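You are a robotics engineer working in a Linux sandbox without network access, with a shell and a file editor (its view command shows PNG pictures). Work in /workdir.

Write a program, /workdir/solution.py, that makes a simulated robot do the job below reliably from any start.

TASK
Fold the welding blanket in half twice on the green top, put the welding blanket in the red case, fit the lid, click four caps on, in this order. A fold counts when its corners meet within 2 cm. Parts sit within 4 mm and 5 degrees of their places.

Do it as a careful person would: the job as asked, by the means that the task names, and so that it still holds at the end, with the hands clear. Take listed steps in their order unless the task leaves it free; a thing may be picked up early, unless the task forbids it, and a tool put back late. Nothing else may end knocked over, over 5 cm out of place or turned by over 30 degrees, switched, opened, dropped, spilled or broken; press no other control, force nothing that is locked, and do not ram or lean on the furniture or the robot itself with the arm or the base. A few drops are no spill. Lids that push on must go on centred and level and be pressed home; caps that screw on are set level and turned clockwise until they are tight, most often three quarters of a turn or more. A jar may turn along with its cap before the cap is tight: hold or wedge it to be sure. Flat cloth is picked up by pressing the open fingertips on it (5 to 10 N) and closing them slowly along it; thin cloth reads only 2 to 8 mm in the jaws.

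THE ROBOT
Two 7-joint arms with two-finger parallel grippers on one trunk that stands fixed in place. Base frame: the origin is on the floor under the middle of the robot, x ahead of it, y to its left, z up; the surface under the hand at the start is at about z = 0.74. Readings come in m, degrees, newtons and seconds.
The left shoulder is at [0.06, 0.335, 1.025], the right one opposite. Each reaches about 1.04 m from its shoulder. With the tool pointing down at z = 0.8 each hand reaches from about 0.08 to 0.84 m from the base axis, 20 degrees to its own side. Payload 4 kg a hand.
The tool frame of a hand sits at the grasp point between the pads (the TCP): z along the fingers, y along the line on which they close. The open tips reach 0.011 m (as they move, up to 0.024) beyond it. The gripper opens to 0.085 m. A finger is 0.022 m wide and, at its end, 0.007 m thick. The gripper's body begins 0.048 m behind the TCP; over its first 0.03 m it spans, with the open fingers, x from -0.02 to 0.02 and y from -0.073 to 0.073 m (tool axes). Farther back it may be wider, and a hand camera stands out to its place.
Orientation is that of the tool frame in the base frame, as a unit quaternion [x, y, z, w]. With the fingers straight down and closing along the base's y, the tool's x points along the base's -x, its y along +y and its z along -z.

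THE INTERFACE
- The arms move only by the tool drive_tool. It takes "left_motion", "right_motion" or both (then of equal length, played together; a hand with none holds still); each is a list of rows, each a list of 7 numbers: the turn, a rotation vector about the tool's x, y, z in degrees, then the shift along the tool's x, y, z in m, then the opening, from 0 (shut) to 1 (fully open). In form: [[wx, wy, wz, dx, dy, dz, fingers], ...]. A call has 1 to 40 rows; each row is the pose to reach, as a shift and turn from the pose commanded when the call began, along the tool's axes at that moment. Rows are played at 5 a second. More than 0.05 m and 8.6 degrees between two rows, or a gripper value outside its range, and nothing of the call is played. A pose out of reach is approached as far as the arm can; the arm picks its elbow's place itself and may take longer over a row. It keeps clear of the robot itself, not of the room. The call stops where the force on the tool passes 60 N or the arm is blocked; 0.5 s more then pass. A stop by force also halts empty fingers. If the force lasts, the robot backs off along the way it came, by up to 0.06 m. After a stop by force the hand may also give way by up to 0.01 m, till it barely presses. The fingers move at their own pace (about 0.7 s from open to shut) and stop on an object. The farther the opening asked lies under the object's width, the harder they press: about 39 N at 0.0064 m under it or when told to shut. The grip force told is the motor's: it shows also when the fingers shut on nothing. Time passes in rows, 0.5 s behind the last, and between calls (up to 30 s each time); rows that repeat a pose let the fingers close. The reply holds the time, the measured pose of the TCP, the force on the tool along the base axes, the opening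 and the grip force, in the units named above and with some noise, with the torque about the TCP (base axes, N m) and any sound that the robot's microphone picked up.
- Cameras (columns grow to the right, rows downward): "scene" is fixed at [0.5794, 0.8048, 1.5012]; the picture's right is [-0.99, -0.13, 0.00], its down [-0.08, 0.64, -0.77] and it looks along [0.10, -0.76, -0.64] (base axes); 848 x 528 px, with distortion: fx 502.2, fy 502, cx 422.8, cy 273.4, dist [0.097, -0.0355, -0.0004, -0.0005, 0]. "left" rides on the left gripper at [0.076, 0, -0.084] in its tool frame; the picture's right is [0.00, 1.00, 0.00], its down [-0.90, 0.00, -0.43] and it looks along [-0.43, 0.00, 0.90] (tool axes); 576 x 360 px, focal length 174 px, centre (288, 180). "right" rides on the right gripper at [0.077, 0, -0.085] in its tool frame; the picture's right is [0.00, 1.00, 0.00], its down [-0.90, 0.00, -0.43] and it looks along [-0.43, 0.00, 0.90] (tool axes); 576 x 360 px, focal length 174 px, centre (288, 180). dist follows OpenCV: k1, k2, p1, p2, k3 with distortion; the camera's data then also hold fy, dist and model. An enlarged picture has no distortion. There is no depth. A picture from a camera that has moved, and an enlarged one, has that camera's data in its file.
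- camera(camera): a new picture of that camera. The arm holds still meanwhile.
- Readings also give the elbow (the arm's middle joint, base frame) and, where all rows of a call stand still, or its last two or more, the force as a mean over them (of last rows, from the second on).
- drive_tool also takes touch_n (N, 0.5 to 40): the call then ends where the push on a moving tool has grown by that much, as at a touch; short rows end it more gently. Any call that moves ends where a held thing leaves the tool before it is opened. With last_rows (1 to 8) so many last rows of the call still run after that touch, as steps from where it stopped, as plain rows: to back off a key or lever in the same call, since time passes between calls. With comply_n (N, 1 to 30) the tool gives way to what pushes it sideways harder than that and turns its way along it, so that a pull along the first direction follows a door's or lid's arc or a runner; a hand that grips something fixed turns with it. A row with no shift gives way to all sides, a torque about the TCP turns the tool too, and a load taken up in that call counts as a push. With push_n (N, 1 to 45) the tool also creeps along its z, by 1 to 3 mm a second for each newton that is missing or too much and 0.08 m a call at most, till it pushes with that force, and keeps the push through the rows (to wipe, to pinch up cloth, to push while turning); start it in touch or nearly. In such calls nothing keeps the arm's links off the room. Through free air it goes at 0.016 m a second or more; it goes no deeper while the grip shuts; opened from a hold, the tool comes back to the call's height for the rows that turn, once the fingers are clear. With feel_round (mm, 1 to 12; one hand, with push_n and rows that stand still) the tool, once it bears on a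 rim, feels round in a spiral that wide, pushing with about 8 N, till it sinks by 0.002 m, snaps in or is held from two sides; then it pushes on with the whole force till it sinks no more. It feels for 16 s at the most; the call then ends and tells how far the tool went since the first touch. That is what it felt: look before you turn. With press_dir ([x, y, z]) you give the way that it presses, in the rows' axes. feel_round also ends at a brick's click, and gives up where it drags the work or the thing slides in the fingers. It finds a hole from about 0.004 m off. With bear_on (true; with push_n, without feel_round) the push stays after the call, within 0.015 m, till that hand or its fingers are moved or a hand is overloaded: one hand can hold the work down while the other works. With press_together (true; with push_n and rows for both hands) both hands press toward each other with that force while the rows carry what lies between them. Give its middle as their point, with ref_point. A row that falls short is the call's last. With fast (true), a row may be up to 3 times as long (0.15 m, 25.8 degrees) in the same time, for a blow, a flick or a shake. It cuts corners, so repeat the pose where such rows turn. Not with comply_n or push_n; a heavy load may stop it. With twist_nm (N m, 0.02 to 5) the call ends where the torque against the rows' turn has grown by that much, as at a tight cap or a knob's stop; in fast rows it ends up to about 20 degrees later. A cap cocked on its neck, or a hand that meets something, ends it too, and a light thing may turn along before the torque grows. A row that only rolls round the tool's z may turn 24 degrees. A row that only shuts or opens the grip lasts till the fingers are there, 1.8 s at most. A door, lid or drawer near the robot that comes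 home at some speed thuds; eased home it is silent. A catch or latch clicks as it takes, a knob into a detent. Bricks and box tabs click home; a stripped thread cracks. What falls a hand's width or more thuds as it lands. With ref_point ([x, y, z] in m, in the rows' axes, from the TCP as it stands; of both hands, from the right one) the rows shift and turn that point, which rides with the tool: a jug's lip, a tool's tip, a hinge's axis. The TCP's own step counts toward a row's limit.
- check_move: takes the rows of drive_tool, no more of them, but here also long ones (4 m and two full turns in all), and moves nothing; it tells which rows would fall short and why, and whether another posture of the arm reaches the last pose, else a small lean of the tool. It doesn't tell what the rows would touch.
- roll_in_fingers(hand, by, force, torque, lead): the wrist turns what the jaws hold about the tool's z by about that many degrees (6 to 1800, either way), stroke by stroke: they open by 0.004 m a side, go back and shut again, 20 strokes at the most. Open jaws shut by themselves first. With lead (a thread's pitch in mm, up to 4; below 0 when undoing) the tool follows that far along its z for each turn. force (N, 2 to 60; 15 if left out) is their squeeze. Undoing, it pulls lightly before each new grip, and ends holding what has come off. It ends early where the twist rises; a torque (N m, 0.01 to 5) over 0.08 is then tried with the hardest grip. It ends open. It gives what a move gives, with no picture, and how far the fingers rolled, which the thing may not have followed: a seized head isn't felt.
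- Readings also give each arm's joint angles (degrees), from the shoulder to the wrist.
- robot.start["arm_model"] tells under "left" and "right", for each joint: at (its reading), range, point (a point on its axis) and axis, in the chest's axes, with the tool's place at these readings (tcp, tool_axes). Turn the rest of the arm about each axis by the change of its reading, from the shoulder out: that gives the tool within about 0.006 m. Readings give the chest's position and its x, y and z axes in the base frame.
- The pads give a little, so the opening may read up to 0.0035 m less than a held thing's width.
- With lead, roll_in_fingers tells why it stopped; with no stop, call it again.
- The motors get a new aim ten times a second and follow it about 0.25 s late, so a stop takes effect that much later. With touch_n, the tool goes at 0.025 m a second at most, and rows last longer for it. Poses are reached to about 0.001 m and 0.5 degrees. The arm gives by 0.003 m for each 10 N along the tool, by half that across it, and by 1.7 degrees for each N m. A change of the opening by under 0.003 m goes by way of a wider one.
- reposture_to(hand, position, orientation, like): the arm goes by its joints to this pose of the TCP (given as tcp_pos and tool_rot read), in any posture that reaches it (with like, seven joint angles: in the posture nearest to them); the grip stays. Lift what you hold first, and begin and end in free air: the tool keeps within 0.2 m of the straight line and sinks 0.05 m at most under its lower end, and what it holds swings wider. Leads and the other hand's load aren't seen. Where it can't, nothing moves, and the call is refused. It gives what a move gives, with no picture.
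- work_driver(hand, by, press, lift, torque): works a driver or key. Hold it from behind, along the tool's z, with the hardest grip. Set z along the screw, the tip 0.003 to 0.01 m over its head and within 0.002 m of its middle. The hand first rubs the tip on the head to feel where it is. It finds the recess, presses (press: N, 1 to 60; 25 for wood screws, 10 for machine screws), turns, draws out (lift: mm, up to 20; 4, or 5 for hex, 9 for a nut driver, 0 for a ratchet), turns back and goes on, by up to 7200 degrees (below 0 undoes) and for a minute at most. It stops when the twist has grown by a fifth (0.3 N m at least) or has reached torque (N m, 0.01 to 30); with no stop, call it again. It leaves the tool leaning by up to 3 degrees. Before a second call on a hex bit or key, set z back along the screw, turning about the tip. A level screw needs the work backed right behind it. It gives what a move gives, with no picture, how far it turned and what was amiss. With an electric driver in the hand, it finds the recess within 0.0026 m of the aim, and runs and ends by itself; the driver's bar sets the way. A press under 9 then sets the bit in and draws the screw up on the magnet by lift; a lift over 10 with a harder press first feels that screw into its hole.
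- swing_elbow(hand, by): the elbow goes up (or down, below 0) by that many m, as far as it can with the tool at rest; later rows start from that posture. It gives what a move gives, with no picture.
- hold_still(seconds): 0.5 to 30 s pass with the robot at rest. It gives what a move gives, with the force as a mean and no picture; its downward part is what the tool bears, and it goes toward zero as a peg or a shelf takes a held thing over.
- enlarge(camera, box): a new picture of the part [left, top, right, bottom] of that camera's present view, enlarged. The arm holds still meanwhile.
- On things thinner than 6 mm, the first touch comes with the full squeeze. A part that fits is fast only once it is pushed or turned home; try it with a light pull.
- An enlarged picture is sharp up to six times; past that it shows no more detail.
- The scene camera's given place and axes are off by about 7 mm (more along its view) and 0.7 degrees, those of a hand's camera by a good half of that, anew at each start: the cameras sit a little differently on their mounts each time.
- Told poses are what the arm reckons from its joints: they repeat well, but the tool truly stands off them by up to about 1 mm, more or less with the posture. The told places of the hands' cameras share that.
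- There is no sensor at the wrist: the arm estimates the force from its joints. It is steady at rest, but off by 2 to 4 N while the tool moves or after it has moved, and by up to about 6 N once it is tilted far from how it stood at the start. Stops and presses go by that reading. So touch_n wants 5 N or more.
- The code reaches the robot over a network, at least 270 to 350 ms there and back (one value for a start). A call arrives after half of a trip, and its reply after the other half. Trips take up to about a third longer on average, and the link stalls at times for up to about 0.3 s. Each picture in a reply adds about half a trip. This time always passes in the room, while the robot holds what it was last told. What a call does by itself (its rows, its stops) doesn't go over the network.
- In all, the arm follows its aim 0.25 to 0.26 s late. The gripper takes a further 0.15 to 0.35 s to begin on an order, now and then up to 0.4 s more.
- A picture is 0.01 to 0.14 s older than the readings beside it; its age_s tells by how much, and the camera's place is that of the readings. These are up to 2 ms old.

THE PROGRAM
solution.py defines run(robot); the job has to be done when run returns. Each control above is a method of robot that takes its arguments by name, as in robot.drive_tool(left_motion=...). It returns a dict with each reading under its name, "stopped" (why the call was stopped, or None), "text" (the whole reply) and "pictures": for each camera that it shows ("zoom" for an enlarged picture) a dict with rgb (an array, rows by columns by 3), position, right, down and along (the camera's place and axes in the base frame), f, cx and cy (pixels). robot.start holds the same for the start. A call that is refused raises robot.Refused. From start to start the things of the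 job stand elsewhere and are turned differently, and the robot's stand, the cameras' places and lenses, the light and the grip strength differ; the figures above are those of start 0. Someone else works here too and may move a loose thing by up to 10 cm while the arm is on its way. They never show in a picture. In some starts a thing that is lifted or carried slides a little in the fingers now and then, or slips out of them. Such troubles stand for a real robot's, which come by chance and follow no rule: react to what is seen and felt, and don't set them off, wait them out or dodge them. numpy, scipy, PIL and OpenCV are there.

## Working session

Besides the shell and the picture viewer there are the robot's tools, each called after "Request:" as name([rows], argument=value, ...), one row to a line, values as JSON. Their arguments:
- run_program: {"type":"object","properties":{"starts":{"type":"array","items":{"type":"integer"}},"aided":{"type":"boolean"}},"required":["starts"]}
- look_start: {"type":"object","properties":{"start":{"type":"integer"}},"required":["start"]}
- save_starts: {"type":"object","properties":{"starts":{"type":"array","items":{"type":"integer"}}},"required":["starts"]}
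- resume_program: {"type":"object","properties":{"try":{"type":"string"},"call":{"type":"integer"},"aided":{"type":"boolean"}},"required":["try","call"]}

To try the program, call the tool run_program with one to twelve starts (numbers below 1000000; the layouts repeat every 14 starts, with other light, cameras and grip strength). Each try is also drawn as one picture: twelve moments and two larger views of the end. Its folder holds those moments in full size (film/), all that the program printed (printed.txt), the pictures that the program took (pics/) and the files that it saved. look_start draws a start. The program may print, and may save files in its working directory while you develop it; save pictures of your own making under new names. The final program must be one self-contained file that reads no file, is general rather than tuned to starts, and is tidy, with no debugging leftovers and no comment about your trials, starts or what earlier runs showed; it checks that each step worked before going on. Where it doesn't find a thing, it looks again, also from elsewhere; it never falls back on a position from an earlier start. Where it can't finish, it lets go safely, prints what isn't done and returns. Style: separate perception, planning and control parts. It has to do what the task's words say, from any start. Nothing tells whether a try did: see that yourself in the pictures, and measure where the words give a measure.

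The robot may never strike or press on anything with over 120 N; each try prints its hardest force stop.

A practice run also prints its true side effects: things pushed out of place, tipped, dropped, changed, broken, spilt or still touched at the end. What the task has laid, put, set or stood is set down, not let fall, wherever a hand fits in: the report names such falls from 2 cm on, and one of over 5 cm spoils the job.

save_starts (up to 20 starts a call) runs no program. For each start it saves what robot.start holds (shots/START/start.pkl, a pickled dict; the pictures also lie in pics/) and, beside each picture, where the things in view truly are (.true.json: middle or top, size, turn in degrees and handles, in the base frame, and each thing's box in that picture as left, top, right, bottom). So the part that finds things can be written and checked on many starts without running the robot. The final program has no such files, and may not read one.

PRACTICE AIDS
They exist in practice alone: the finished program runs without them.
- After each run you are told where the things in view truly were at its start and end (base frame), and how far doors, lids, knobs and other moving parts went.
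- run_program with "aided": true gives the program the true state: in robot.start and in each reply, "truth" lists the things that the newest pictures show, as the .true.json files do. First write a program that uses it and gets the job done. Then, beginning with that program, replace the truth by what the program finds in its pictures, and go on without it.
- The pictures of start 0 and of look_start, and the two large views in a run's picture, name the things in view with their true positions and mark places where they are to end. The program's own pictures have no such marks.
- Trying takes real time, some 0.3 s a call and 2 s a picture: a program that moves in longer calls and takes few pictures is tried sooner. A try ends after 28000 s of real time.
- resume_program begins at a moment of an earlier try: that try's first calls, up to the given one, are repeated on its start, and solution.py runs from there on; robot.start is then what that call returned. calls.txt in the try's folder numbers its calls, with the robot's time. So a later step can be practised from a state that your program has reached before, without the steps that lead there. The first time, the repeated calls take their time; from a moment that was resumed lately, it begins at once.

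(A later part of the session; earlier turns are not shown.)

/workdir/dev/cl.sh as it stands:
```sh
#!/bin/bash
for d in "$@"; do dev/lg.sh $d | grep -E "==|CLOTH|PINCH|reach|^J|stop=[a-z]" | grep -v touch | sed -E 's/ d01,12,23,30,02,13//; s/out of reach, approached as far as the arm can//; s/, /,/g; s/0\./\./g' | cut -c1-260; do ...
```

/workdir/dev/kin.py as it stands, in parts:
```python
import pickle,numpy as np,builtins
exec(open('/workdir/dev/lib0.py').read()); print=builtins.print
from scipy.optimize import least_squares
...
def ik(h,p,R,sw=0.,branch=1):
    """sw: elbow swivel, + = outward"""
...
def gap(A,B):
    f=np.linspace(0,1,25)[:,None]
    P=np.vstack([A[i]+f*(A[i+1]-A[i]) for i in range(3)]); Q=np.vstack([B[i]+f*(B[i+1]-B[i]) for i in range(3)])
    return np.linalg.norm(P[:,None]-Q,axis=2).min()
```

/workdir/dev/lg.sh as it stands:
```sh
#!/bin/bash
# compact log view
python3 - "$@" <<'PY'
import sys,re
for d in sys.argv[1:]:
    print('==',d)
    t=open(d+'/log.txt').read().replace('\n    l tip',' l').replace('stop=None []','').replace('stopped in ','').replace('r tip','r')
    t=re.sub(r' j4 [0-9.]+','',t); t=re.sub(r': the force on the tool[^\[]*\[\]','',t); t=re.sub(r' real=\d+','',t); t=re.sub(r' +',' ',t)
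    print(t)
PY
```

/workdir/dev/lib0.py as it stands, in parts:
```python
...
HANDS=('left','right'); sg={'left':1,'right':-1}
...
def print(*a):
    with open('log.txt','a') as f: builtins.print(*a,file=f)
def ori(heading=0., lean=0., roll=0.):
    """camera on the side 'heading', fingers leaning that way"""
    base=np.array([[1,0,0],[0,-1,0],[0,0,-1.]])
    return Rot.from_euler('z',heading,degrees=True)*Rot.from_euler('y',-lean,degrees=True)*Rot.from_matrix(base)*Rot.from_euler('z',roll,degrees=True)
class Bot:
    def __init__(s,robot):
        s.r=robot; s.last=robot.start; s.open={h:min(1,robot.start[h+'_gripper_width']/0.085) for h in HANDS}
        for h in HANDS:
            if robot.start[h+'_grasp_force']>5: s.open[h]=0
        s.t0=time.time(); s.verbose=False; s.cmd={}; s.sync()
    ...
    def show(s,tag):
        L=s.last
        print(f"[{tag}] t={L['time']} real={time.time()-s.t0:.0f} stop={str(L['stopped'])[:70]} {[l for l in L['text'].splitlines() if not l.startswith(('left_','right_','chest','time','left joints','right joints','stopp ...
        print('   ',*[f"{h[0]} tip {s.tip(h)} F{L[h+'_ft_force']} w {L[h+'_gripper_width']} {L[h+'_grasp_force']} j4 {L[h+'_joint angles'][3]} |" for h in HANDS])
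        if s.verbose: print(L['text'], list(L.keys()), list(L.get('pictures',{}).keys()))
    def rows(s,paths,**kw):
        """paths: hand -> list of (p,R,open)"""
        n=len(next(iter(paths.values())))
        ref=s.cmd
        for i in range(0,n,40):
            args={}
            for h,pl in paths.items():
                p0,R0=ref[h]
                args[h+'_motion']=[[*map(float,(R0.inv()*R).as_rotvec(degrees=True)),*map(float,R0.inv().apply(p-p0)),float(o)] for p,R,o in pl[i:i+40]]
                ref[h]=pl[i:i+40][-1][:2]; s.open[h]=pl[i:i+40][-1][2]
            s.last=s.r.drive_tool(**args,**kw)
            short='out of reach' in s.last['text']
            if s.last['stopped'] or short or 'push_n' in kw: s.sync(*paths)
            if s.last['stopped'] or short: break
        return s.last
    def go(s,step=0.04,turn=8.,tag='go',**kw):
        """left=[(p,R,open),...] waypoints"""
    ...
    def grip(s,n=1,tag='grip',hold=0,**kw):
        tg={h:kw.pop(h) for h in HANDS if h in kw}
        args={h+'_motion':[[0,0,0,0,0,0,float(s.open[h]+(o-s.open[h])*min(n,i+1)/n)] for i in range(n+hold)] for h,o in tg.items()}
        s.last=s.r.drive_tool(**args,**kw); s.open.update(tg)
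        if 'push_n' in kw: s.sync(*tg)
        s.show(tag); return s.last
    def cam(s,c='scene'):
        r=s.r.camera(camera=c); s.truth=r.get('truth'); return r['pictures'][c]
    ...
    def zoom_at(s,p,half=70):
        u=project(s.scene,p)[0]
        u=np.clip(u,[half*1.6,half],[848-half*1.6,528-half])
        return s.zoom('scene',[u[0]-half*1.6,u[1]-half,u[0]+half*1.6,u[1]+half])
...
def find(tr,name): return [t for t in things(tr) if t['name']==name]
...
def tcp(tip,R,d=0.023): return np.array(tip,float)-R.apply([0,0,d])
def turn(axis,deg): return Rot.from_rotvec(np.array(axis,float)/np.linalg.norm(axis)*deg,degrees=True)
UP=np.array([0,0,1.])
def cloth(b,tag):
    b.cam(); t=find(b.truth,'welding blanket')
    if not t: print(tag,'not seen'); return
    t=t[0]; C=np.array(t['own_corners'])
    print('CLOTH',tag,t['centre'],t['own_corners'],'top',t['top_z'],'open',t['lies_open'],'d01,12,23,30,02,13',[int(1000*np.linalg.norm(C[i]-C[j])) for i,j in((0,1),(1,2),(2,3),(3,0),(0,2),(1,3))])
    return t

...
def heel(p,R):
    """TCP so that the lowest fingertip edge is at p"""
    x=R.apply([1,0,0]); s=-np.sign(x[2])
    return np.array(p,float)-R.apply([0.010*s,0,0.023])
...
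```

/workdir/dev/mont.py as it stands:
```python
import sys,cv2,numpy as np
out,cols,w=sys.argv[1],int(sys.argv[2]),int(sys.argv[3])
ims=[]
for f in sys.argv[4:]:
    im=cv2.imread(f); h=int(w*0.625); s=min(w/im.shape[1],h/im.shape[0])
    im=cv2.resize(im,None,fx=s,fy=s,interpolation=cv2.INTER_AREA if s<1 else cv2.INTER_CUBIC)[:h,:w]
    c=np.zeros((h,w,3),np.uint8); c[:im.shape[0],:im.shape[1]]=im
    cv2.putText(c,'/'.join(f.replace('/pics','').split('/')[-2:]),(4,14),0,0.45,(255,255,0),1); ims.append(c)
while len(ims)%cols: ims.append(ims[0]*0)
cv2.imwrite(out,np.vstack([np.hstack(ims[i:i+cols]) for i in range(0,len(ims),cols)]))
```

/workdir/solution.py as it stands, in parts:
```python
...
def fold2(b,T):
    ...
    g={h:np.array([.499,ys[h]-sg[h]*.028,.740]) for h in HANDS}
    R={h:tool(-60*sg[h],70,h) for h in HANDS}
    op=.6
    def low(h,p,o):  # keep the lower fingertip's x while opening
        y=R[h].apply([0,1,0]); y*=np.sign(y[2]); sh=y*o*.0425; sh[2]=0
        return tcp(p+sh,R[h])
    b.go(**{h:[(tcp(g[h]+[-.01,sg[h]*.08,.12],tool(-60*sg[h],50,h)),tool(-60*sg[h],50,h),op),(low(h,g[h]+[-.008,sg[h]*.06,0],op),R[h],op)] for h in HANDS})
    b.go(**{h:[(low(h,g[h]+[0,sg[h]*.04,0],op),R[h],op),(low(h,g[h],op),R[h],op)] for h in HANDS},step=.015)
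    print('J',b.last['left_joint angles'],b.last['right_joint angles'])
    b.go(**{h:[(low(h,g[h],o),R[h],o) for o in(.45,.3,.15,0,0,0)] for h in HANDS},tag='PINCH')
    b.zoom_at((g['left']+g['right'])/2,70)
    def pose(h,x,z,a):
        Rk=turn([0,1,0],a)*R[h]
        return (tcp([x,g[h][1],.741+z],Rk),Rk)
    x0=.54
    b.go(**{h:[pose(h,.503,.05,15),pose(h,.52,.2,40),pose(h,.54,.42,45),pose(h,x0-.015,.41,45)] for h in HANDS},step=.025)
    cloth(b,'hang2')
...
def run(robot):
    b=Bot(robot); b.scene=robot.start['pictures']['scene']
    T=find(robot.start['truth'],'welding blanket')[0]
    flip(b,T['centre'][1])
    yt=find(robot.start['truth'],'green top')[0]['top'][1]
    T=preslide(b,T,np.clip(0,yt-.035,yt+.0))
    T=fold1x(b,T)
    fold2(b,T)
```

```bash
cd /workdir && dev/cl.sh runs/009_*; python3 dev/mont.py /tmp/m.png 4 400 $(for s in 0 1 3 10; do ls runs/009_start$s/pics/*zoom.png ; done)
```

```text
== runs/009_start0
CLOTH slid [.694,-.055,.74] [[.493,.151,.732],[.495,-.248,.73],[.889,-.256,.741],[.888,.145,.741]] top .742 open 1.0 [399,394,401,395,567,555]
[PINCH] t=38.5 l [ .5347 -.0541 .7486] F[1.5,1.7,6.7] w .0065 8.8 | r [ .8596 -.0494 .7464] F[-4.6,-.1,7.0] w .002 38.6 |
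CLOTH hang [.7,-.197,.871] [[.493,-.181,.778],[.508,-.195,.773],[.899,-.213,.793],[.889,-.2,.789]] top .988 open .12 [21,391,16,396,407,381]
CLOTH fold1 [.699,-.086,.742] [[.499,-.154,.728],[.507,-.187,.741],[.901,-.173,.741],[.886,-.174,.741]] top .757 open .51 [36,394,15,387,402,379]
[go] t=68.6 stop=None ['right hand : row 8 (row 8: joint 4 at its end (1 is at the shoulder); short by .002 m and 4.0 degrees)'] l [.5045 .0881 .8829] F[1.3,2.4,-2.4] w .0713 .1 | r [ .4909 -.2105 .8447] F[-1.6,.9,-.8] w .0707 .1 |
[go] t=7.2 stop=None ['right hand : row 1 (row 1: joint 4 at its end (1 is at the shoulder); short by .01 m and 7.0 degrees)'] l [.5061 .0827 .8696] F[1.2,2.5,-.7] w .0511 .1 | r [ .4924 -.2099 .8439] F[-1.6,.5,-1.1] w .0508 .0 |
J [18.1,26.6,-2.4,135.0,145.5,28.8,-108.7] [-37.2,65.6,-85.6,144.8,-56.2,-7.3,115.4]
[PINCH] t=72.2 stop=None ['right hand : row 1 (row 1: joint 4 at its end (1 is at the shoulder); short by .01 m and 7.0 degrees)'] l [.5065 .0726 .858 ] F[1.3,1.0,-1.9] w .0504 .1 | r [ .4942 -.2084 .843 ] F[-2.7,-1.2,-.4] w .0508 .1 |
[go] t=74.2 stop=None ['right hand : row 1 (row 1: joint 4 at its end (1 is at the shoulder); short by .007 m and 6.0 degrees)'] l [.5067 .0642 .8517] F[1.7,3.3,-.2] w .0 3.6 | r [ .4954 -.2072 .8417] F[-1.1,-.4,-.4] w .0 3.0 |
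CLOTH hang2 [.699,-.086,.742] [[.499,-.154,.728],[.507,-.187,.741],[.901,-.173,.741],[.886,-.174,.741]] top .757 open .51 [36,394,15,387,402,379]
CLOTH half [.699,-.086,.742] [[.499,-.154,.728],[.507,-.187,.741],[.901,-.173,.741],[.886,-.174,.741]] top .757 open .51 [36,394,15,387,402,379]
CLOTH laid2 [.699,-.086,.742] [[.499,-.154,.728],[.507,-.187,.741],[.901,-.173,.741],[.886,-.174,.741]] top .757 open .51 [36,394,15,387,402,379]
CLOTH fold2 [.698,-.087,.742] [[.499,-.156,.728],[.507,-.19,.741],[.901,-.173,.741],[.886,-.174,.741]] top .757 open .51 [37,394,15,387,402,379]
== runs/009_start1
CLOTH slid [.694,.062,.74] [[.492,.267,.732],[.496,-.133,.731],[.89,-.136,.741],[.887,.265,.741]] top .742 open 1.0 [400,394,401,395,566,558]
[PINCH] t=39.4 l [.535 .0631 .7473] F[-.8,.0,6.1] w .0019 37.9 | r [.8594 .0707 .7471] F[-1.7,-2.5,7.2] w .0 3.6 |
[go] t=4.8 stop=row 3 (right hand): the held thing left the tool; the comma [] l [.5326 .0638 .7678] F[-.6,-1.3,-.9] w .0019 37.7 | r [.8566 .0672 .758 ] F[-1.0,-.5,-3.9] w .0 3.2 |
CLOTH hang [.687,.062,.741] [[.488,.234,.71],[.493,-.11,.729],[.885,-.13,.741],[.866,.268,.741]] top .773 open .96 [344,392,398,380,539,531]
CLOTH fold1 [.604,-.019,.744] [[.477,-.06,.674],[.562,-.101,.742],[.833,-.094,.741],[.588,.158,.741]] top .784 open .46 [116,271,351,253,363,260]
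J [4.5,75.1,2.2,127.9,63.5,-97.1,10.2] [-32.8,88.8,-43.2,127.3,42.4,-42.3,147.3]
[PINCH] t=7.9 l [.4991 .1292 .739 ] F[.0,-2.4,-.7] w .0 28.6 | r [ .4998 -.0497 .7438] F[-1.0,-.7,-3.9] w .0 29.1 |
CLOTH hang2 [.604,-.019,.744] [[.477,-.057,.674],[.562,-.101,.742],[.833,-.094,.741],[.588,.158,.741]] top .784 open .46 [117,271,351,251,364,260]
CLOTH half [.604,-.019,.744] [[.477,-.057,.674],[.562,-.101,.742],[.833,-.094,.741],[.588,.158,.741]] top .784 open .46 [117,271,351,251,364,260]
CLOTH laid2 [.604,-.019,.744] [[.477,-.057,.674],[.562,-.101,.742],[.833,-.094,.741],[.588,.158,.741]] top .784 open .46 [117,271,351,251,364,260]
CLOTH fold2 [.604,-.019,.744] [[.477,-.057,.674],[.562,-.101,.742],[.833,-.094,.741],[.588,.158,.741]] top .784 open .46 [117,271,351,251,364,260]
== runs/009_start10
CLOTH slid [.693,-.108,.74] [[.493,.1,.732],[.495,-.299,.728],[.887,-.309,.741],[.887,.09,.741]] top .744 open 1.0 [399,392,399,394,567,552]
[PINCH] t=33.4 l [ .5329 -.103 .7466] F[-.5,-1.8,7.3] w .002 33.4 | r [ .8578 -.1021 .747 ] F[.9,-3.4,8.1] w .0 2.9 |
[go] t=34.9 stop=row 3 (right hand): the held thing left the tool; the comma [] l [ .5326 -.1034 .7698] F[.0,-1.4,3.3] w .002 33.7 | r [ .8571 -.1022 .7685] F[3.7,-1.0,.0] w .0 21.2 |
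CLOTH hang [.686,-.105,.741] [[.491,.068,.709],[.493,-.274,.722],[.879,-.3,.741],[.868,.098,.741]] top .777 open .94 [342,387,398,379,535,528]
CLOTH fold1 [.612,-.112,.745] [[.491,-.149,.703],[.488,-.167,.715],[.777,-.294,.741],[.672,.061,.741]] top .78 open .5 [21,316,370,279,322,294]
[go] t=6.8 stop=None ['right hand : row 8 (row 8: joint 4 at its end (1 is at the shoulder); short by .001 m and 7.0 degrees)'] l [.5072 .0894 .8874] F[.7,1.0,2.2] w .0711 .0 | r [ .4892 -.2044 .8474] F[.7,-3.2,-.8] w .0708 .1 |
[go] t=62.5 stop=None ['right hand : row 1 (row 1: joint 4 at its end (1 is at the shoulder); short by .01 m and 7.0 degrees)'] l [.5073 .0839 .875 ] F[-1.0,-.7,1.6] w .0512 .0 | r [ .4902 -.2036 .8474] F[1.4,-2.1,1.0] w .0507 .1 |
J [16.9,25.7,-21.8,134.1,141.8,27.3,-105.2] [-29.3,43.5,-63.3,144.9,-44.5,-48.8,91.1]
[PINCH] t=64.2 stop=None ['right hand : row 1 (row 1: joint 4 at its end (1 is at the shoulder); short by .011 m and 7.0 degrees)'] l [.5083 .0762 .8645] F[-1.3,-1.2,1.8] w .0504 .0 | r [ .4903 -.2035 .8471] F[2.0,-2.8,1.8] w .0507 .1 |
[go] t=67.0 stop=None ['right hand : row 1 (row 1: joint 4 at its end (1 is at the shoulder); short by .007 m and 6.0 degrees)'] l [.508 .0679 .8571] F[-.6,-1.3,1.1] w .0 24.3 | r [ .4912 -.2028 .8463] F[2.5,-3.6,2.4] w .0 23.8 |
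CLOTH hang2 [.612,-.112,.745] [[.491,-.149,.703],[.488,-.167,.715],[.777,-.294,.741],[.672,.061,.741]] top .78 open .5 [21,316,370,279,322,294]
CLOTH half [.612,-.112,.745] [[.491,-.149,.703],[.488,-.167,.715],[.777,-.294,.741],[.672,.061,.741]] top .78 open .5 [21,316,370,279,322,294]
CLOTH laid2 [.611,-.111,.743] [[.486,-.135,.682],[.491,-.157,.697],[.777,-.294,.741],[.672,.061,.741]] top .78 open .5 [27,320,370,276,336,286]
CLOTH fold2 [.609,-.112,.741] [[.482,-.125,.662],[.48,-.156,.679],[.777,-.294,.741],[.672,.061,.741]] top .78 open .5 [35,333,370,277,349,296]
== runs/009_start3
CLOTH slid [.693,-.003,.74] [[.492,.203,.732],[.495,-.198,.73],[.889,-.203,.741],[.887,.198,.741]] top .742 open 1.0 [401,394,401,395,567,557]
[PINCH] t=37.7 l [ .5337 -.0014 .748 ] F[3.2,2.1,5.8] w .0081 5.7 | r [.8589 .0019 .7472] F[-2.3,1.3,6.8] w .0019 15.9 |
[go] t=39.4 stop=row 5 (left hand): the held thing left the tool; the comman [] l [ .5319 -.0013 .7928] F[3.5,2.6,.4] w .0 2.3 | r [ .8537 -.0032 .7805] F[-1.6,.0,-3.7] w .0019 16.4 |
CLOTH hang [.706,-.006,.744] [[.505,.181,.741],[.515,-.191,.741],[.912,-.161,.741],[.902,.156,.741]] top .809 open .89 [372,398,317,397,531,519]
CLOTH fold1 [.782,-.092,.747] [[.749,.088,.741],[.592,-.198,.741],[.938,-.156,.742],[.925,-.149,.741]] top .784 open .47 [326,348,14,295,308,336]
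J [-51.3,115.8,-69.1,126.9,165.5,28.5,43.8] [-32.8,94.5,-5.6,126.6,31.8,-39.9,16.1]
[PINCH] t=73.2 l [.4987 .0609 .7375] F[2.7,-.8,-.3] w .0 25.9 | r [ .5021 -.0236 .7458] F[-2.9,.1,-.8] w .0 29.1 |
CLOTH hang2 [.782,-.092,.747] [[.749,.088,.741],[.592,-.198,.741],[.938,-.156,.742],[.925,-.149,.741]] top .784 open .47 [326,348,14,295,308,336]
CLOTH half [.782,-.092,.747] [[.749,.088,.741],[.592,-.198,.741],[.938,-.156,.742],[.925,-.149,.741]] top .784 open .47 [326,348,14,295,308,336]
[go] t=87.6 stop=None ['right hand : row 6 (row 6: joint 4 at its end (1 is at the shoulder); short by .011 m and .0 degrees)'] l [.7994 .1431 .8971] F[1.8,-1.2,.5] w .0 26.4 | r [.7957 .0508 .9094] F[-1.7,-1.4,.3] w .0 29.1 |
CLOTH laid2 [.782,-.092,.747] [[.749,.088,.741],[.592,-.198,.741],[.938,-.156,.742],[.925,-.149,.741]] top .784 open .47 [326,348,14,295,308,336]
[go] t=91.6 stop=None ['left hand : row 2 (row 2: joint 4 at its end (1 is at the shoulder); short by .014 m and .0 degrees)'] l [.7986 .1542 .9036] F[2.7,1.0,-.2] w .0129 .2 | r [.7944 .0299 .9245] F[-2.7,.0,-.4] w .0129 .1 |
CLOTH fold2 [.782,-.092,.747] [[.749,.088,.741],[.592,-.198,.741],[.938,-.156,.742],[.925,-.149,.741]] top .784 open .47 [326,348,14,295,308,336]
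```

View /tmp/m.png

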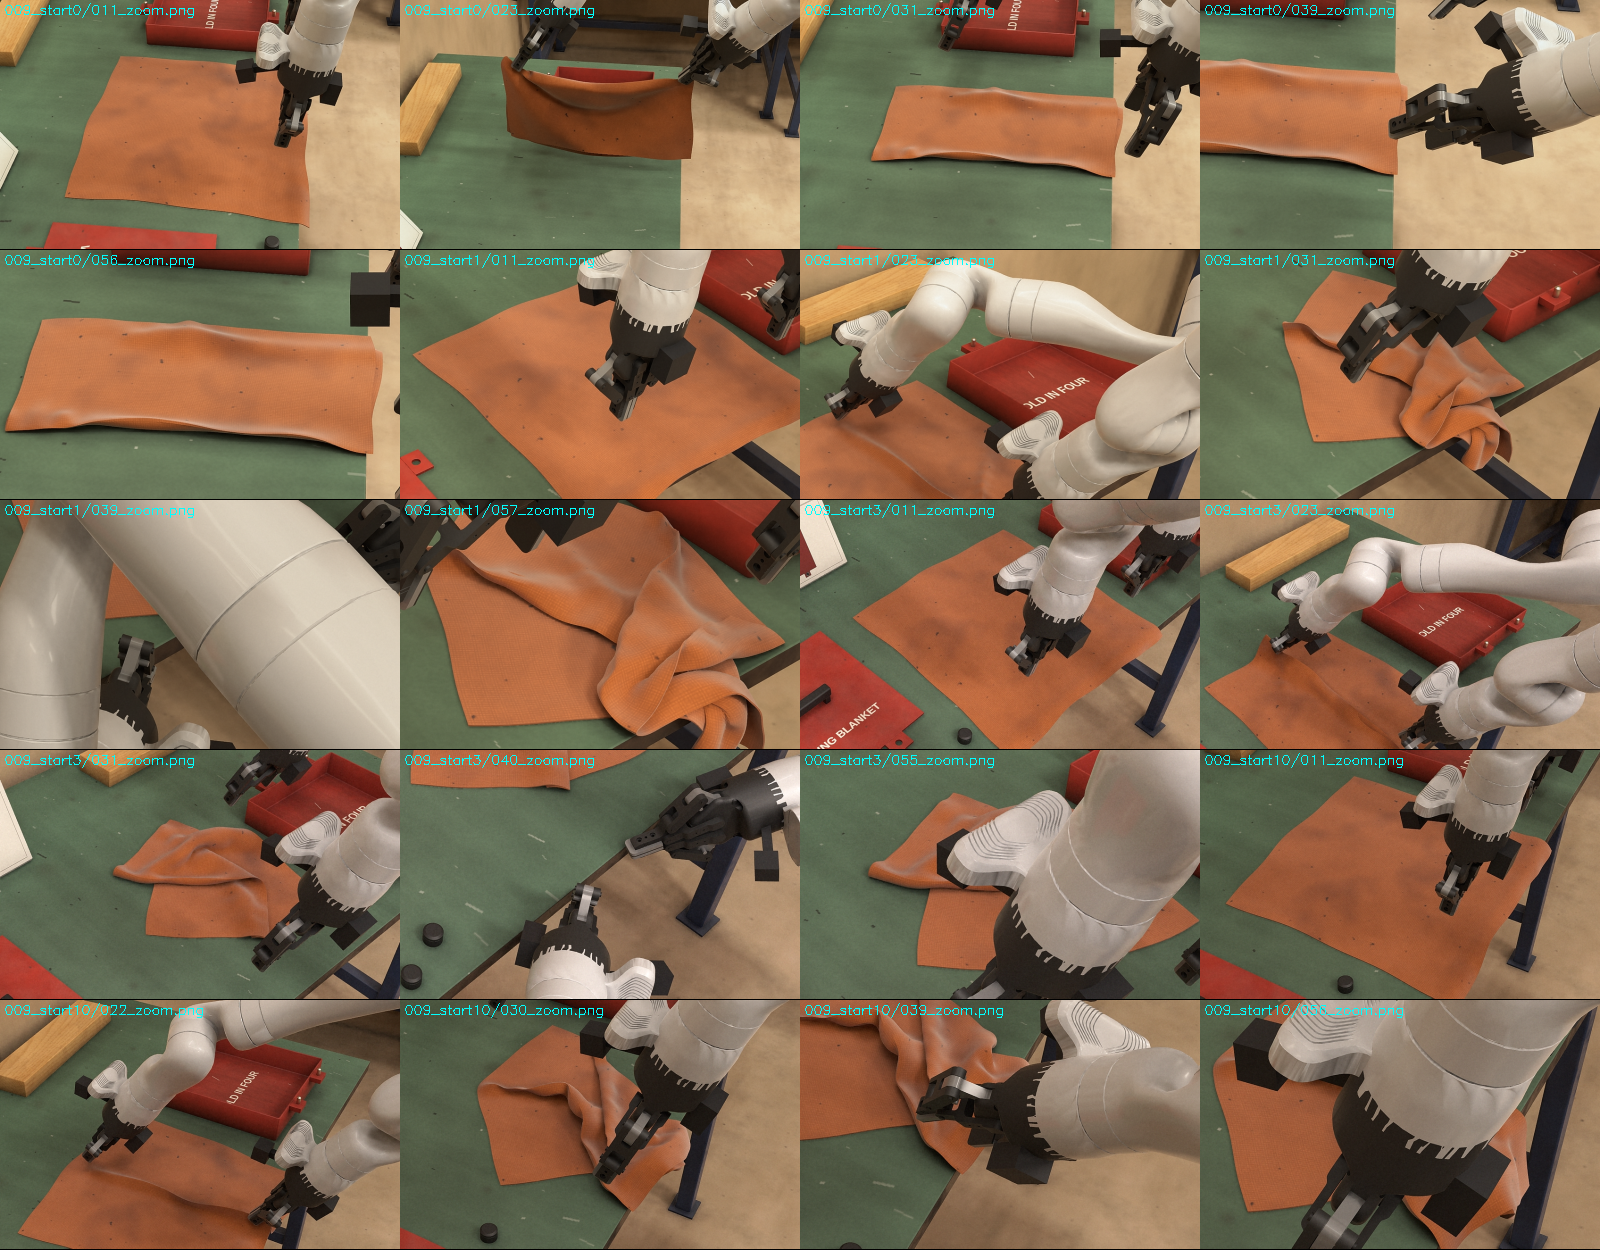

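```bash
cd /workdir && cat > /tmp/t.py <<'E'
import sys; sys.path.insert(0,'/workdir/dev')
from kin import *
def J(h,tip,R,sws=(0,30)):
    o=[ik(h,tcp(tip,R),R,sw) for sw in sws]
    return ' '.join('X' if a is None else str(a[0].round(0).astype(int).tolist()).replace(' ','') for a in o)
print('F1 grips')
for yc in(-.1,.065):
  for h in HANDS:
    for hd in(60,75):
      print(h,yc,hd,J(h,[.5,yc+sg[h]*.175,.741],ori(-hd*sg[h],70,90*sg[h])))
print('far grip')
for y in(-.275,-.2,-.11):
  for hd,l in((-35,70),(-35,55),(-20,55),(-50,60)):
    print(y,hd,l,J('right',[.505,y,.741],ori(hd,l,-90),(0,30,-20)))
print('turn')
for hd,l in((-35,55),(-50,60)):
 G={'right':ori(hd,l,-90),'left':ori(-60,70,90)}
 for m,z,ps,a in[((.52,0),.22,0,(45,25)),((.6,.03),.22,45,(45,25)),((.688,.11),.22,90,(45,15)),((.688,0),.1,90,(45,15)),((.688,-.09),.015,90,(35,15))]:
  o={}
  for i,h in enumerate(HANDS):
    R=turn(UP,ps)*turn([0,1,0],a[i])*G[h]; tip=np.array([*m,.741+z])+turn(UP,ps).apply([0,sg[h]*.175,0])
    o[h]=ik(h,tcp(tip,R),R); print(ps,z,h[0],J(h,tip,R,(0,)),R.apply([0,0,1]).round(2),end=' | ')
  print(None if o['right'] is None else round(gap(o['left'][1],o['right'][1]),3))
E
python3 /tmp/t.py
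```

```text
F1 grips
left -0.1 60 [-2,73,0,129,-123,81,-70] [-24,78,-26,129,-125,57,-53]
left -0.1 75 [-7,70,0,116,-101,71,-83] [-28,75,-28,116,-93,43,-79]
right -0.1 60 [-37,70,0,117,-86,69,-82] [-58,76,-28,117,-73,41,-88]
right -0.1 75 [-34,70,0,103,-69,72,-97] [-54,75,-29,103,-47,50,-113]
left 0.065 60 [-32,71,0,121,-93,70,-77] [-54,76,-27,121,-84,41,-79]
left 0.065 75 [-30,70,0,106,-74,71,-94] [-50,75,-29,106,-53,47,-107]
right 0.065 60 [-9,73,0,128,-116,79,-70] [-31,78,-26,128,-118,52,-55]
right 0.065 75 [-12,70,0,115,-95,70,-84] [-33,75,-28,115,-84,42,-85]
far grip
-0.275 -35 70 [52,72,0,126,99,72,-109] [30,77,-27,126,105,101,-102] [67,74,18,126,97,53,-112]
-0.275 -35 55 [44,59,0,130,107,57,-101] [20,65,-32,130,108,86,-92] [61,62,22,130,110,38,-109]
-0.275 -20 55 [39,63,0,142,132,70,-112] [15,69,-30,142,127,93,-93] [55,65,21,142,140,56,-128]
-0.275 -50 60 [47,62,0,116,82,60,-88] [25,68,-31,116,92,89,-89] [63,65,21,116,72,42,-82]
-0.2 -35 70 [59,70,0,115,88,70,-96] [38,75,-28,115,98,98,-94] [74,73,19,115,80,51,-93]
-0.2 -35 55 [53,58,0,120,91,55,-88] [29,64,-32,120,99,84,-86] [69,61,22,120,85,36,-87]
-0.2 -20 55 [50,59,0,133,117,60,-103] [26,66,-32,133,116,87,-90] [67,62,22,133,123,42,-116]
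-0.2 -50 60 [54,63,0,105,70,63,-77] [33,69,-31,105,85,90,-83] [68,66,21,105,55,48,-67]
-0.11 -35 70 [65,71,0,100,77,72,-81] [45,75,-29,100,92,98,-83] [78,73,20,100,64,55,-74]
-0.11 -35 55 [60,60,0,106,76,57,-73] [38,66,-33,106,90,84,-77] [75,62,22,106,61,41,-64]
-0.11 -20 55 [59,58,0,119,99,55,-87] [36,64,-33,119,105,83,-81] [76,61,22,119,96,36,-91]
-0.11 -50 60 [60,66,0,89,60,70,-66] [41,71,-31,89,80,93,-74] [72,69,21,89,43,58,-55]
turn
0 0.22 l [-14,33,0,104,-59,70,175] [ 0.09 -0.81 -0.57] | 0 0.22 r [43,28,0,94,40,67,0] [ 0.37 -0.47 -0.8 ] | 0.32
45 0.22 l [3,10,0,146,-128,37,-161] [ 0.64 -0.51 -0.57] | 45 0.22 r [30,37,0,78,34,39,55] [ 0.59 -0.07 -0.8 ] | 0.32
90 0.22 l [54,21,0,128,93,46,-98] [ 0.81  0.09 -0.57] | 90 0.22 r [23,68,0,18,-20,55,132] [ 0.47  0.5  -0.73] | 0.297
90 0.1 l [63,45,0,114,94,50,-112] [ 0.81  0.09 -0.57] | 90 0.1 r [15,64,0,49,-40,35,161] [ 0.47  0.5  -0.73] | 0.27
90 0.015 l [69,63,0,89,79,58,-93] [ 0.81  0.19 -0.55] | 90 0.015 r [7,69,0,56,-56,32,-175] [ 0.47  0.5  -0.73] | 0.212
0 0.22 l [-14,33,0,104,-59,70,175] [ 0.09 -0.81 -0.57] | 0 0.22 r [46,38,0,84,42,83,-11] [ 0.29 -0.66 -0.69] | 0.267
45 0.22 l [3,10,0,146,-128,37,-161] [ 0.64 -0.51 -0.57] | 45 0.22 r [37,41,0,79,56,48,24] [ 0.68 -0.26 -0.69] | 0.267
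90 0.22 l [54,21,0,128,93,46,-98] [ 0.81  0.09 -0.57] | 90 0.22 r [28,58,0,47,-7,24,113] [ 0.66  0.41 -0.63] | 0.268
90 0.1 l [63,45,0,114,94,50,-112] [ 0.81  0.09 -0.57] | 90 0.1 r [19,60,0,67,-74,10,-173] [ 0.66  0.41 -0.63] | 0.263
90 0.015 l [69,63,0,89,79,58,-93] [ 0.81  0.19 -0.55] | 90 0.015 r [11,66,0,73,-114,18,-127] [ 0.66  0.41 -0.63] | 0.208
```

```bash
cd /workdir && cat >> dev/kin.py <<'E'
def span(h,way,br,sws=(0,20,40)):
    """way: list of (tip,R)"""
    out=[]
    for sw in sws:
        Q=[]
        for (p0,R0),(p1,R1) in zip(way,way[1:]):
            for f in np.linspace(0,1,25):
                R=R0*Rot.from_rotvec(f*(R0.inv()*R1).as_rotvec()); a=ik(h,tcp(np.array(p0)*(1-f)+f*np.array(p1),R),R,sw,br)
                if a is None: Q=None; break
                Q.append(a[0])
            if Q is None: break
        if Q is None: out.append('X'); continue
        Q=np.unwrap(np.array(Q),period=360,axis=0)
        out.append(' '.join(f'j{i+1}:{Q[:,i].min():.0f}..{Q[:,i].max():.0f}' for i in(3,4,5,6)))
    return ' | '.join(out)
E
cat > /tmp/t.py <<'E'
import sys; sys.path.insert(0,'/workdir/dev')
from kin import *
Y=lambda a:turn([0,1,0],a)
for hd,l in((60,70),(45,65)):
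 G=ori(-hd,l,90)
 for y in(.07,.15,.275):
  way=[([x,y,.741+z],Y(a)*G) for x,z,a in[(.5,0,0),(.503,.05,15),(.52,.2,40),(.52,.42,45),(.53,.345,55),(.7,.2,55),(.57,.095,42),(.51,.016,10)]]
  print(hd,l,y,span('left',way,-1))
for hd,l,hl in((-40,60,-60),(-35,55,-45),(-40,60,-30)):
 G={'right':ori(hd,l,-90),'left':ori(hl,65,90)}
 for yc in(-.1,.065):
  P=[((.5,yc),0,0,(0,0)),((.56,yc),.1,0,(25,15)),((.63,yc),.22,0,(50,35)),((.67,(yc+.11)/2),.22,45,(55,35)),((.68,.11),.22,90,(50,15)),((.68,0),.1,90,(45,25)),((.68,-.09),.015,90,(35,30))]
  for i,h in enumerate(HANDS):
    way=[(np.array([*m,.741+z])+turn(UP,ps).apply([0,sg[h]*.175,0]),turn(UP,ps)*Y(a[i])*G[h]) for m,z,ps,a in P]
    print(hd,hl,yc,h,span(h,way,-sg[h]))
E
python3 /tmp/t.py
```

```text
60 70 0.07 j4:55..130 j5:56..124 j6:-82..-55 j7:-41..110 | j4:55..130 j5:56..143 j6:-70..-36 j7:-52..121 | j4:55..130 j5:49..164 j6:-66..-16 j7:-67..135
60 70 0.15 j4:53..128 j5:71..127 j6:-86..-58 j7:-39..110 | j4:53..128 j5:72..144 j6:-77..-40 j7:-47..117 | j4:53..128 j5:69..164 j6:-72..-21 j7:-61..125
60 70 0.275 j4:43..118 j5:94..132 j6:-100..-63 j7:-37..98 | j4:43..118 j5:101..147 j6:-90..-46 j7:-43..96 | j4:43..118 j5:114..166 j6:-87..-29 j7:-54..87
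45 65 0.07 j4:54..140 j5:29..140 j6:-93..-36 j7:-62..107 | j4:54..140 j5:25..159 j6:-84..-16 j7:-76..124 | j4:54..140 j5:-183..24 j6:-75..-1 j7:122..288
45 65 0.15 j4:54..141 j5:46..139 j6:-88..-41 j7:-55..116 | j4:54..141 j5:40..159 j6:-74..-22 j7:-67..131 | j4:54..141 j5:20..179 j6:-71..-3 j7:-83..147
45 65 0.275 j4:48..134 j5:70..142 j6:-92..-48 j7:-47..113 | j4:48..134 j5:68..159 j6:-85..-30 j7:-57..122 | j4:48..134 j5:58..179 j6:-81..-11 j7:-70..134
-40 -60 -0.1 left j4:72..137 j5:-99..126 j6:-75..-20 j7:-33..107 | j4:72..137 j5:-87..144 j6:-68..-13 j7:-43..120 | j4:72..137 j5:44..315 j6:-85..-1 j7:-286..137
-40 -60 -0.1 right j4:42..126 j5:-42..97 j6:17..72 j7:-99..175 | j4:42..126 j5:5..100 j6:14..82 j7:-97..129 | j4:42..126 j5:35..104 j6:22..99 j7:-93..108
-40 -60 0.065 left j4:66..139 j5:-99..132 j6:-88..-21 j7:-27..101 | j4:66..139 j5:-87..149 j6:-80..-14 j7:-38..102 | j4:66..139 j5:-80..167 j6:-85..-0 j7:-66..107
-40 -60 0.065 right j4:42..100 j5:-42..70 j6:17..90 j7:-73..175 | j4:42..100 j5:5..81 j6:14..97 j7:-77..129 | j4:42..100 j5:35..92 j6:22..105 j7:-78..108
-35 -45 -0.1 left j4:78..140 j5:30..247 j6:-93..-6 j7:-266..107 | j4:78..140 j5:27..260 j6:-84..-10 j7:-273..125 | j4:78..140 j5:-179..25 j6:-84..-1 j7:86..287
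-35 -45 -0.1 right j4:24..131 j5:-22..107 j6:29..70 j7:-102..157 | j4:24..131 j5:3..107 j6:28..80 j7:-96..135 | j4:24..131 j5:26..109 j6:33..95 j7:-90..121
-35 -45 0.065 left j4:75..136 j5:63..247 j6:-75..-5 j7:-266..116 | j4:75..136 j5:59..260 j6:-70..-9 j7:-273..127 | j4:75..136 j5:47..270 j6:-84..-10 j7:-274..142
-35 -45 0.065 right j4:24..106 j5:-22..75 j6:29..87 j7:-74..157 | j4:24..106 j5:3..86 j6:28..94 j7:-77..135 | j4:24..106 j5:26..94 j6:33..102 j7:-77..121
-40 -30 -0.1 left j4:62..143 j5:-1..221 j6:-104..-18 j7:-245..89 | j4:62..143 j5:-185..2 j6:-104..-1 j7:103..275 | j4:62..143 j5:-159..5 j6:-103..-20 j7:97..253
-40 -30 -0.1 right j4:42..126 j5:-42..97 j6:17..72 j7:-99..175 | j4:42..126 j5:5..100 j6:14..82 j7:-97..129 | j4:42..126 j5:35..104 j6:22..99 j7:-93..108
-40 -30 0.065 left j4:62..147 j5:39..221 j6:-99..-27 j7:-245..122 | j4:62..147 j5:29..239 j6:-86..-12 j7:-257..137 | j4:62..147 j5:-167..34 j6:-88..-7 j7:97..274
-40 -30 0.065 right j4:42..100 j5:-42..70 j6:17..90 j7:-73..175 | j4:42..100 j5:5..81 j6:14..97 j7:-77..129 | j4:42..100 j5:35..92 j6:22..105 j7:-78..108
```

```bash
cd /workdir && cat > dev/lib1.py <<'E'
MIR=np.diag([1,-1,1.])
def ik(h,p,R,sw=15.,branch=1):
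    Rm=R.as_matrix(); p=np.array(p,float)
    if h=='right': p=MIR@p; Rm=MIR@Rm@MIR
    S=np.array([.06,.335,1.025]); W=p-.3095*Rm[:,2]; d=np.linalg.norm(W-S); a,b=.4208,.3143
    if d>a+b: return None
    e=(W-S)/d; up=UP-e*e[2]; up/=np.linalg.norm(up); out=np.cross(up,e)
    ca=(a*a+d*d-b*b)/(2*a*d); n=up*np.cos(np.radians(sw))+out*np.sin(np.radians(sw))
    E=S+a*(ca*e+np.sqrt(1-ca*ca)*n); u=(E-S)/a; f=(W-E)/b
    y=np.cross(u,f); y/=np.linalg.norm(y)
    A=np.stack([np.cross(y,u),y,u],1); z1,j2,j3=Rot.from_matrix(A).as_euler('ZYZ',degrees=True)
    j4=np.degrees(np.arccos(u@f)); B=np.stack([np.cross(y,f),y,f],1)
    j5,j6,j7=Rot.from_matrix(B.T@Rm).as_euler('ZYZ',degrees=True); j7+=180
    if branch<0: j5+=180; j6=-j6; j7+=180
    w=lambda x:(x+180)%360-180
    return [float(x) for x in(-z1,j2,j3,j4,w(j5),j6,w(j7))]
def repose(b,h,tip,R,branch=1):
    p=tcp(tip,R); like=ik(h,p,R,15,branch)
    b.last=b.r.reposture_to(hand=h,position=p.tolist(),orientation=R.as_quat().tolist(),like=like)
    b.cmd[h]=(p,R); b.show('repose'); print('J',h,np.round(like),b.last[h+'_joint angles'])
class Stop(Exception): pass
def ok(b):
    if b.last['stopped'] or 'out of reach' in b.last['text']:
        print('J',b.last['left_joint angles'],b.last['right_joint angles']); raise Stop
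def frame(T):
    C=np.array(T['own_corners']); c=C.mean(0)
    v=C[0]+C[3]-C[1]-C[2]; v[2]=0; v/=np.linalg.norm(v)
    return c,np.degrees(np.arctan2(-v[0],v[1]))
def preslide(b,T,yc):
    c,yaw=frame(T)
    loc={h:np.array([-.14,sg[h]*.13,0]) for h in HANDS}
    R=ori(0,10)
    g={h:c+turn(UP,yaw).apply(loc[h]) for h in HANDS}
    b.go(**{h:[(heel(g[h]+[0,0,.08],R),R,0),(heel(g[h]+[0,0,.012],R),R,0)] for h in g})
    for h in g:
        b.go(**{h:(heel(g[h]+[0,0,-.015],R),R)},step=0.002,touch_n=6,tag='touch')
    c1=np.array([.680,yc,.741])
    b.go(**{h:(b.cmd[h][0]+(c1+loc[h]-g[h]),R) for h in g},step=.008,push_n=6,press_dir=list(R.inv().apply(-UP)),tag='slide')
    b.go(**{h:[(b.cmd[h][0]+[0,0,.06],R),([.52,yc+sg[h]*.25,.95],R)] for h in g},step=.03)
    return cloth(b,'slid')
Y=lambda a:turn([0,1,0],a)
SIDE={h:ori(-65*sg[h],70,90*sg[h]) for h in HANDS}
def edge_grip(b,g,R,back,op=.6):
    def low(h,p,o):
        y=R[h].apply([0,1,0]); y*=np.sign(y[2]); sh=y*o*.0425; sh[2]=0
        return tcp(p+sh,R[h])
    b.go(**{h:[(low(h,g[h]+back[h]+[0,0,.06],op),R[h],op),(low(h,g[h]+back[h],op),R[h],op)] for h in g}); ok(b)
    b.go(**{h:(low(h,g[h],op),R[h],op) for h in g},step=.015,tag='PINCH0'); ok(b)
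    b.go(**{h:[(low(h,g[h],o),R[h],o) for o in(.45,.3,.15,0,0,0)] for h in g},tag='PINCH'); ok(b)
    print('J',b.last['left_joint angles'],b.last['right_joint angles'])
    if min(b.last[h+'_gripper_width'] for h in g)<.0005: raise Stop
def lift_lay(b,ys,xt,aend,tag):
    g={h:np.array([.500,ys[h]-sg[h]*.026,.738]) for h in HANDS}
    edge_grip(b,g,SIDE,{h:np.array([-.01,sg[h]*.06,0]) for h in HANDS})
    T=cloth(b,tag+'grip')
    def pose(h,x,z,a):
        Rk=Y(a)*SIDE[h]
        return (tcp([x,g[h][1],.741+z],Rk),Rk)
    b.go(**{h:[pose(h,.503,.05,15),pose(h,.51,.2,40),pose(h,.50,.415,50),pose(h,.485,.415,50)] for h in HANDS},step=.025); ok(b)
    b.go(**{h:[pose(h,.485,.35,50),pose(h,.54,.34,50),pose(h,.63,.25,50),pose(h,.72,.17,45),pose(h,xt+.29,.17,40)] for h in HANDS},step=.02); ok(b)
    T=cloth(b,tag+'drag'); b.zoom_at([.6,T['centre'][1],.8],100)
    b.go(**{h:[pose(h,xt+.22,.17,45),pose(h,xt+.15,.16,50)] for h in HANDS},step=.02); ok(b)
    T=cloth(b,tag+'half'); b.cam('left'); b.cam('right')
    C=np.array(T['own_corners']); lowc=C[np.argsort(C[:,2])[:2]].mean(0); hi=C[np.argsort(C[:,2])[2:]].mean(0)
    x1=lowc[0]+.014
    for h in HANDS: g[h][1]+=lowc[1]-hi[1]
    b.go(**{h:[pose(h,x1+.07,.095,42),pose(h,x1+.02,.045,(42+aend)/2),pose(h,x1,.012 if aend<25 else .016,aend)] for h in HANDS},step=.02); ok(b)
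    cloth(b,tag+'laid')
    b.grip(n=1,hold=1,left=0.12,right=0.12)
    b.go(**{h:[(b.cmd[h][0]+[0,sg[h]*.04,.008],),(b.cmd[h][0]+[0,sg[h]*.06,.08],SIDE[h])] for h in HANDS},step=.015); ok(b)
    T=cloth(b,tag+'DONE'); b.zoom_at(T['centre'],80)
    return T
def swing(b,T):
    C=np.array(T['own_corners']); ys={'left':C[[0,3],1].mean(),'right':C[[1,2],1].mean()}
    G={'left':SIDE['left'],'right':ori(-40,62,-90)}
    g={'left':np.array([.5,ys['left']-.026,.738]),'right':np.array([.504,ys['right']+.018,.737])}
    b.go(right=(tcp(g['right']+[0,0,.16],SIDE['right']),SIDE['right']))
    repose(b,'right',g['right']+[0,0,.16],G['right'],1)
    edge_grip(b,g,G,{'left':np.array([-.01,.06,0]),'right':np.array([-.04,.02,0])})
    b.zoom_at(g['right'],70)
    m0=(g['left']+g['right'])/2; m0[0]=.5; m0[2]=.741; yc=m0[1]
    def pose(h,m,z,ps,a):
        R=turn(UP,ps)*Y(a[h=='right'])*G[h]
        return (tcp(np.array([*m,.741+z])+turn(UP,ps).apply(g[h]-m0),R),R)
    xm=.5+g['left'][1]-yc
    P=[((.503,yc),.03,0,(8,5)),((.56,yc),.12,0,(30,20)),((.63,yc),.22,0,(55,35)),((.67,(yc+.11)/2),.22,45,(62,35)),((xm,.135),.22,90,(55,15))]
    b.go(**{h:[pose(h,*p) for p in P] for h in HANDS},step=.02,turn=5); ok(b)
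    print('J',b.last['left_joint angles'],b.last['right_joint angles'])
    cloth(b,'hang'); b.zoom_at([.68,.1,.85],110)
    P=[((xm,.13),.195,90,(55,18)),((xm,.095),.15,90,(50,22)),((xm,.03),.095,90,(45,25)),((xm,-.03),.045,90,(40,28)),((xm,-.075),.018,90,(30,28))]
    b.go(**{h:[pose(h,*p) for p in P] for h in HANDS},step=.02,turn=5); ok(b)
    print('J',b.last['left_joint angles'],b.last['right_joint angles'])
    cloth(b,'swung')
    b.grip(n=1,hold=1,left=0.12,right=0.12)
    b.go(**{h:[(b.cmd[h][0]+b.cmd[h][1].apply([0,0,-.045]),),(b.cmd[h][0]+b.cmd[h][1].apply([0,0,-.045])+[0,0,.13],)] for h in HANDS},step=.015); ok(b)
    T=cloth(b,'swingDONE'); b.zoom_at(T['centre'],90)
    return T
def job(b,robot):
    T=find(robot.start['truth'],'welding blanket')[0]
    yt=find(robot.start['truth'],'green top')[0]['top'][1]
    for h in HANDS: repose(b,h,[.55,yt+sg[h]*.25,1.],ori(0,10))
    T=preslide(b,T,np.clip(0,yt-.035,yt+.0))
    C=np.array(T['own_corners']); ys={'left':C[0,1],'right':C[1,1]}
    for h in HANDS: repose(b,h,[.5,ys[h],.93],SIDE[h],-1)
    T=lift_lay(b,ys,.485,10,'F1')
    T=swing(b,T)
    C=np.array(T['own_corners']); O=np.array(T['corners']); print('outline',O.tolist())
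    ys={'left':O[O[:,0]<.68][:,1].max(),'right':C[[0,3],1].mean()}
    for h in HANDS: repose(b,h,[.5,ys[h]+sg[h]*.05,.93],SIDE[h],-1)
    T=lift_lay(b,ys,.525,33,'F2')
def run(robot):
    b=Bot(robot); b.scene=robot.start['pictures']['scene']
    try: job(b,robot)
    except Stop: cloth(b,'stop')
E
cat dev/lib0.py dev/lib1.py > solution.py
cat > dev/cl.sh <<'E'
#!/bin/bash
for d in "$@"; do dev/lg.sh $d | grep -E "${P:-==|CLOTH|PINCH|reach|^J|stop=[a-z]}" | grep -v touch | sed -E 's/ d01,12,23,30,02,13//; s/out of reach, approached as far as the arm can//; s/, /,/g; s/([^0-9])0\./\1\./g' | cut -c1-260; done
E
```

```text
(no output)
```

Request:
run_program(starts=[0,1], aided=true)

```text
start 0: the program ran to its end; ended at 94 s after 34 calls; force stops 0; side effects: none; picture: runs/010_start0/film.png
truly, at the start (base frame, m): welding blanket middle [0.734, -0.071, 0.741], its own corners [[0.535, 0.14, 0.741], [0.529, -0.262, 0.741], [0.926, -0.275, 0.741], [0.933, 0.126, 0.741]], 100% lying open; green top top [0.87, -0.05, 0.74], turned -90.0 degrees; blanket case top [0.715, -0.435, 0.744], turned -90.0 degrees; case lid middle [0.758, 0.323, 0.758], turned 92.0 degrees; black cap middle [0.551, 0.202, 0.748], turned -95.0 degrees; black cap middle [0.547, 0.325, 0.748], turned 1.0 degrees; black cap middle [0.554, 0.252, 0.748], turned -32.0 degrees; black cap middle [0.568, 0.399, 0.748], turned 9.0 degrees; red case middle [0.715, -0.435, 0.773], turned -90.0 degrees
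truly, at the end (base frame, m): welding blanket middle [0.606, -0.061, 0.743], its own corners [[0.514, 0.13, 0.743], [0.533, -0.255, 0.743], [0.528, -0.259, 0.741], [0.517, 0.141, 0.741]], 49% lying open; green top top [0.87, -0.05, 0.74], turned -90.0 degrees; blanket case top [0.715, -0.435, 0.744], turned -90.0 degrees; case lid middle [0.758, 0.323, 0.758], turned 92.0 degrees; black cap middle [0.551, 0.202, 0.748], turned -95.0 degrees; black cap middle [0.547, 0.325, 0.748], turned 1.0 degrees; black cap middle [0.554, 0.252, 0.748], turned -32.0 degrees; black cap middle [0.568, 0.399, 0.748], turned 9.0 degrees; red case middle [0.715, -0.435, 0.773], turned -90.0 degrees

start 1: the program ran to its end; ended at 93 s after 34 calls; force stops 0; side effects: none; picture: runs/010_start1/film.png
truly, at the start (base frame, m): welding blanket middle [0.775, 0.091, 0.741], its own corners [[0.578, 0.303, 0.741], [0.569, -0.099, 0.741], [0.966, -0.114, 0.741], [0.975, 0.287, 0.741]], 100% lying open; green top top [0.87, 0.1, 0.74], turned -90.0 degrees; blanket case top [0.715, -0.285, 0.744], turned -90.0 degrees; case lid middle [0.76, 0.515, 0.758], turned 0.0 degrees; black cap middle [0.538, 0.43, 0.748], turned -79.0 degrees; black cap middle [0.583, 0.421, 0.748], turned 61.0 degrees; black cap middle [0.583, 0.555, 0.748], turned -127.0 degrees; black cap middle [0.547, 0.373, 0.748], turned 109.0 degrees
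truly, at the end (base frame, m): welding blanket middle [0.614, 0.053, 0.743], its own corners [[0.526, 0.245, 0.743], [0.535, -0.152, 0.741], [0.539, -0.145, 0.741], [0.526, 0.255, 0.741]], 49% lying open; green top top [0.87, 0.1, 0.74], turned -90.0 degrees; blanket case top [0.715, -0.285, 0.744], turned -90.0 degrees; case lid middle [0.76, 0.515, 0.758], turned 0.0 degrees; black cap middle [0.538, 0.43, 0.748], turned -79.0 degrees; black cap middle [0.583, 0.421, 0.748], turned 61.0 degrees; black cap middle [0.547, 0.373, 0.748], turned 109.0 degrees; red case middle [0.715, -0.285, 0.773], turned -90.0 degrees
```

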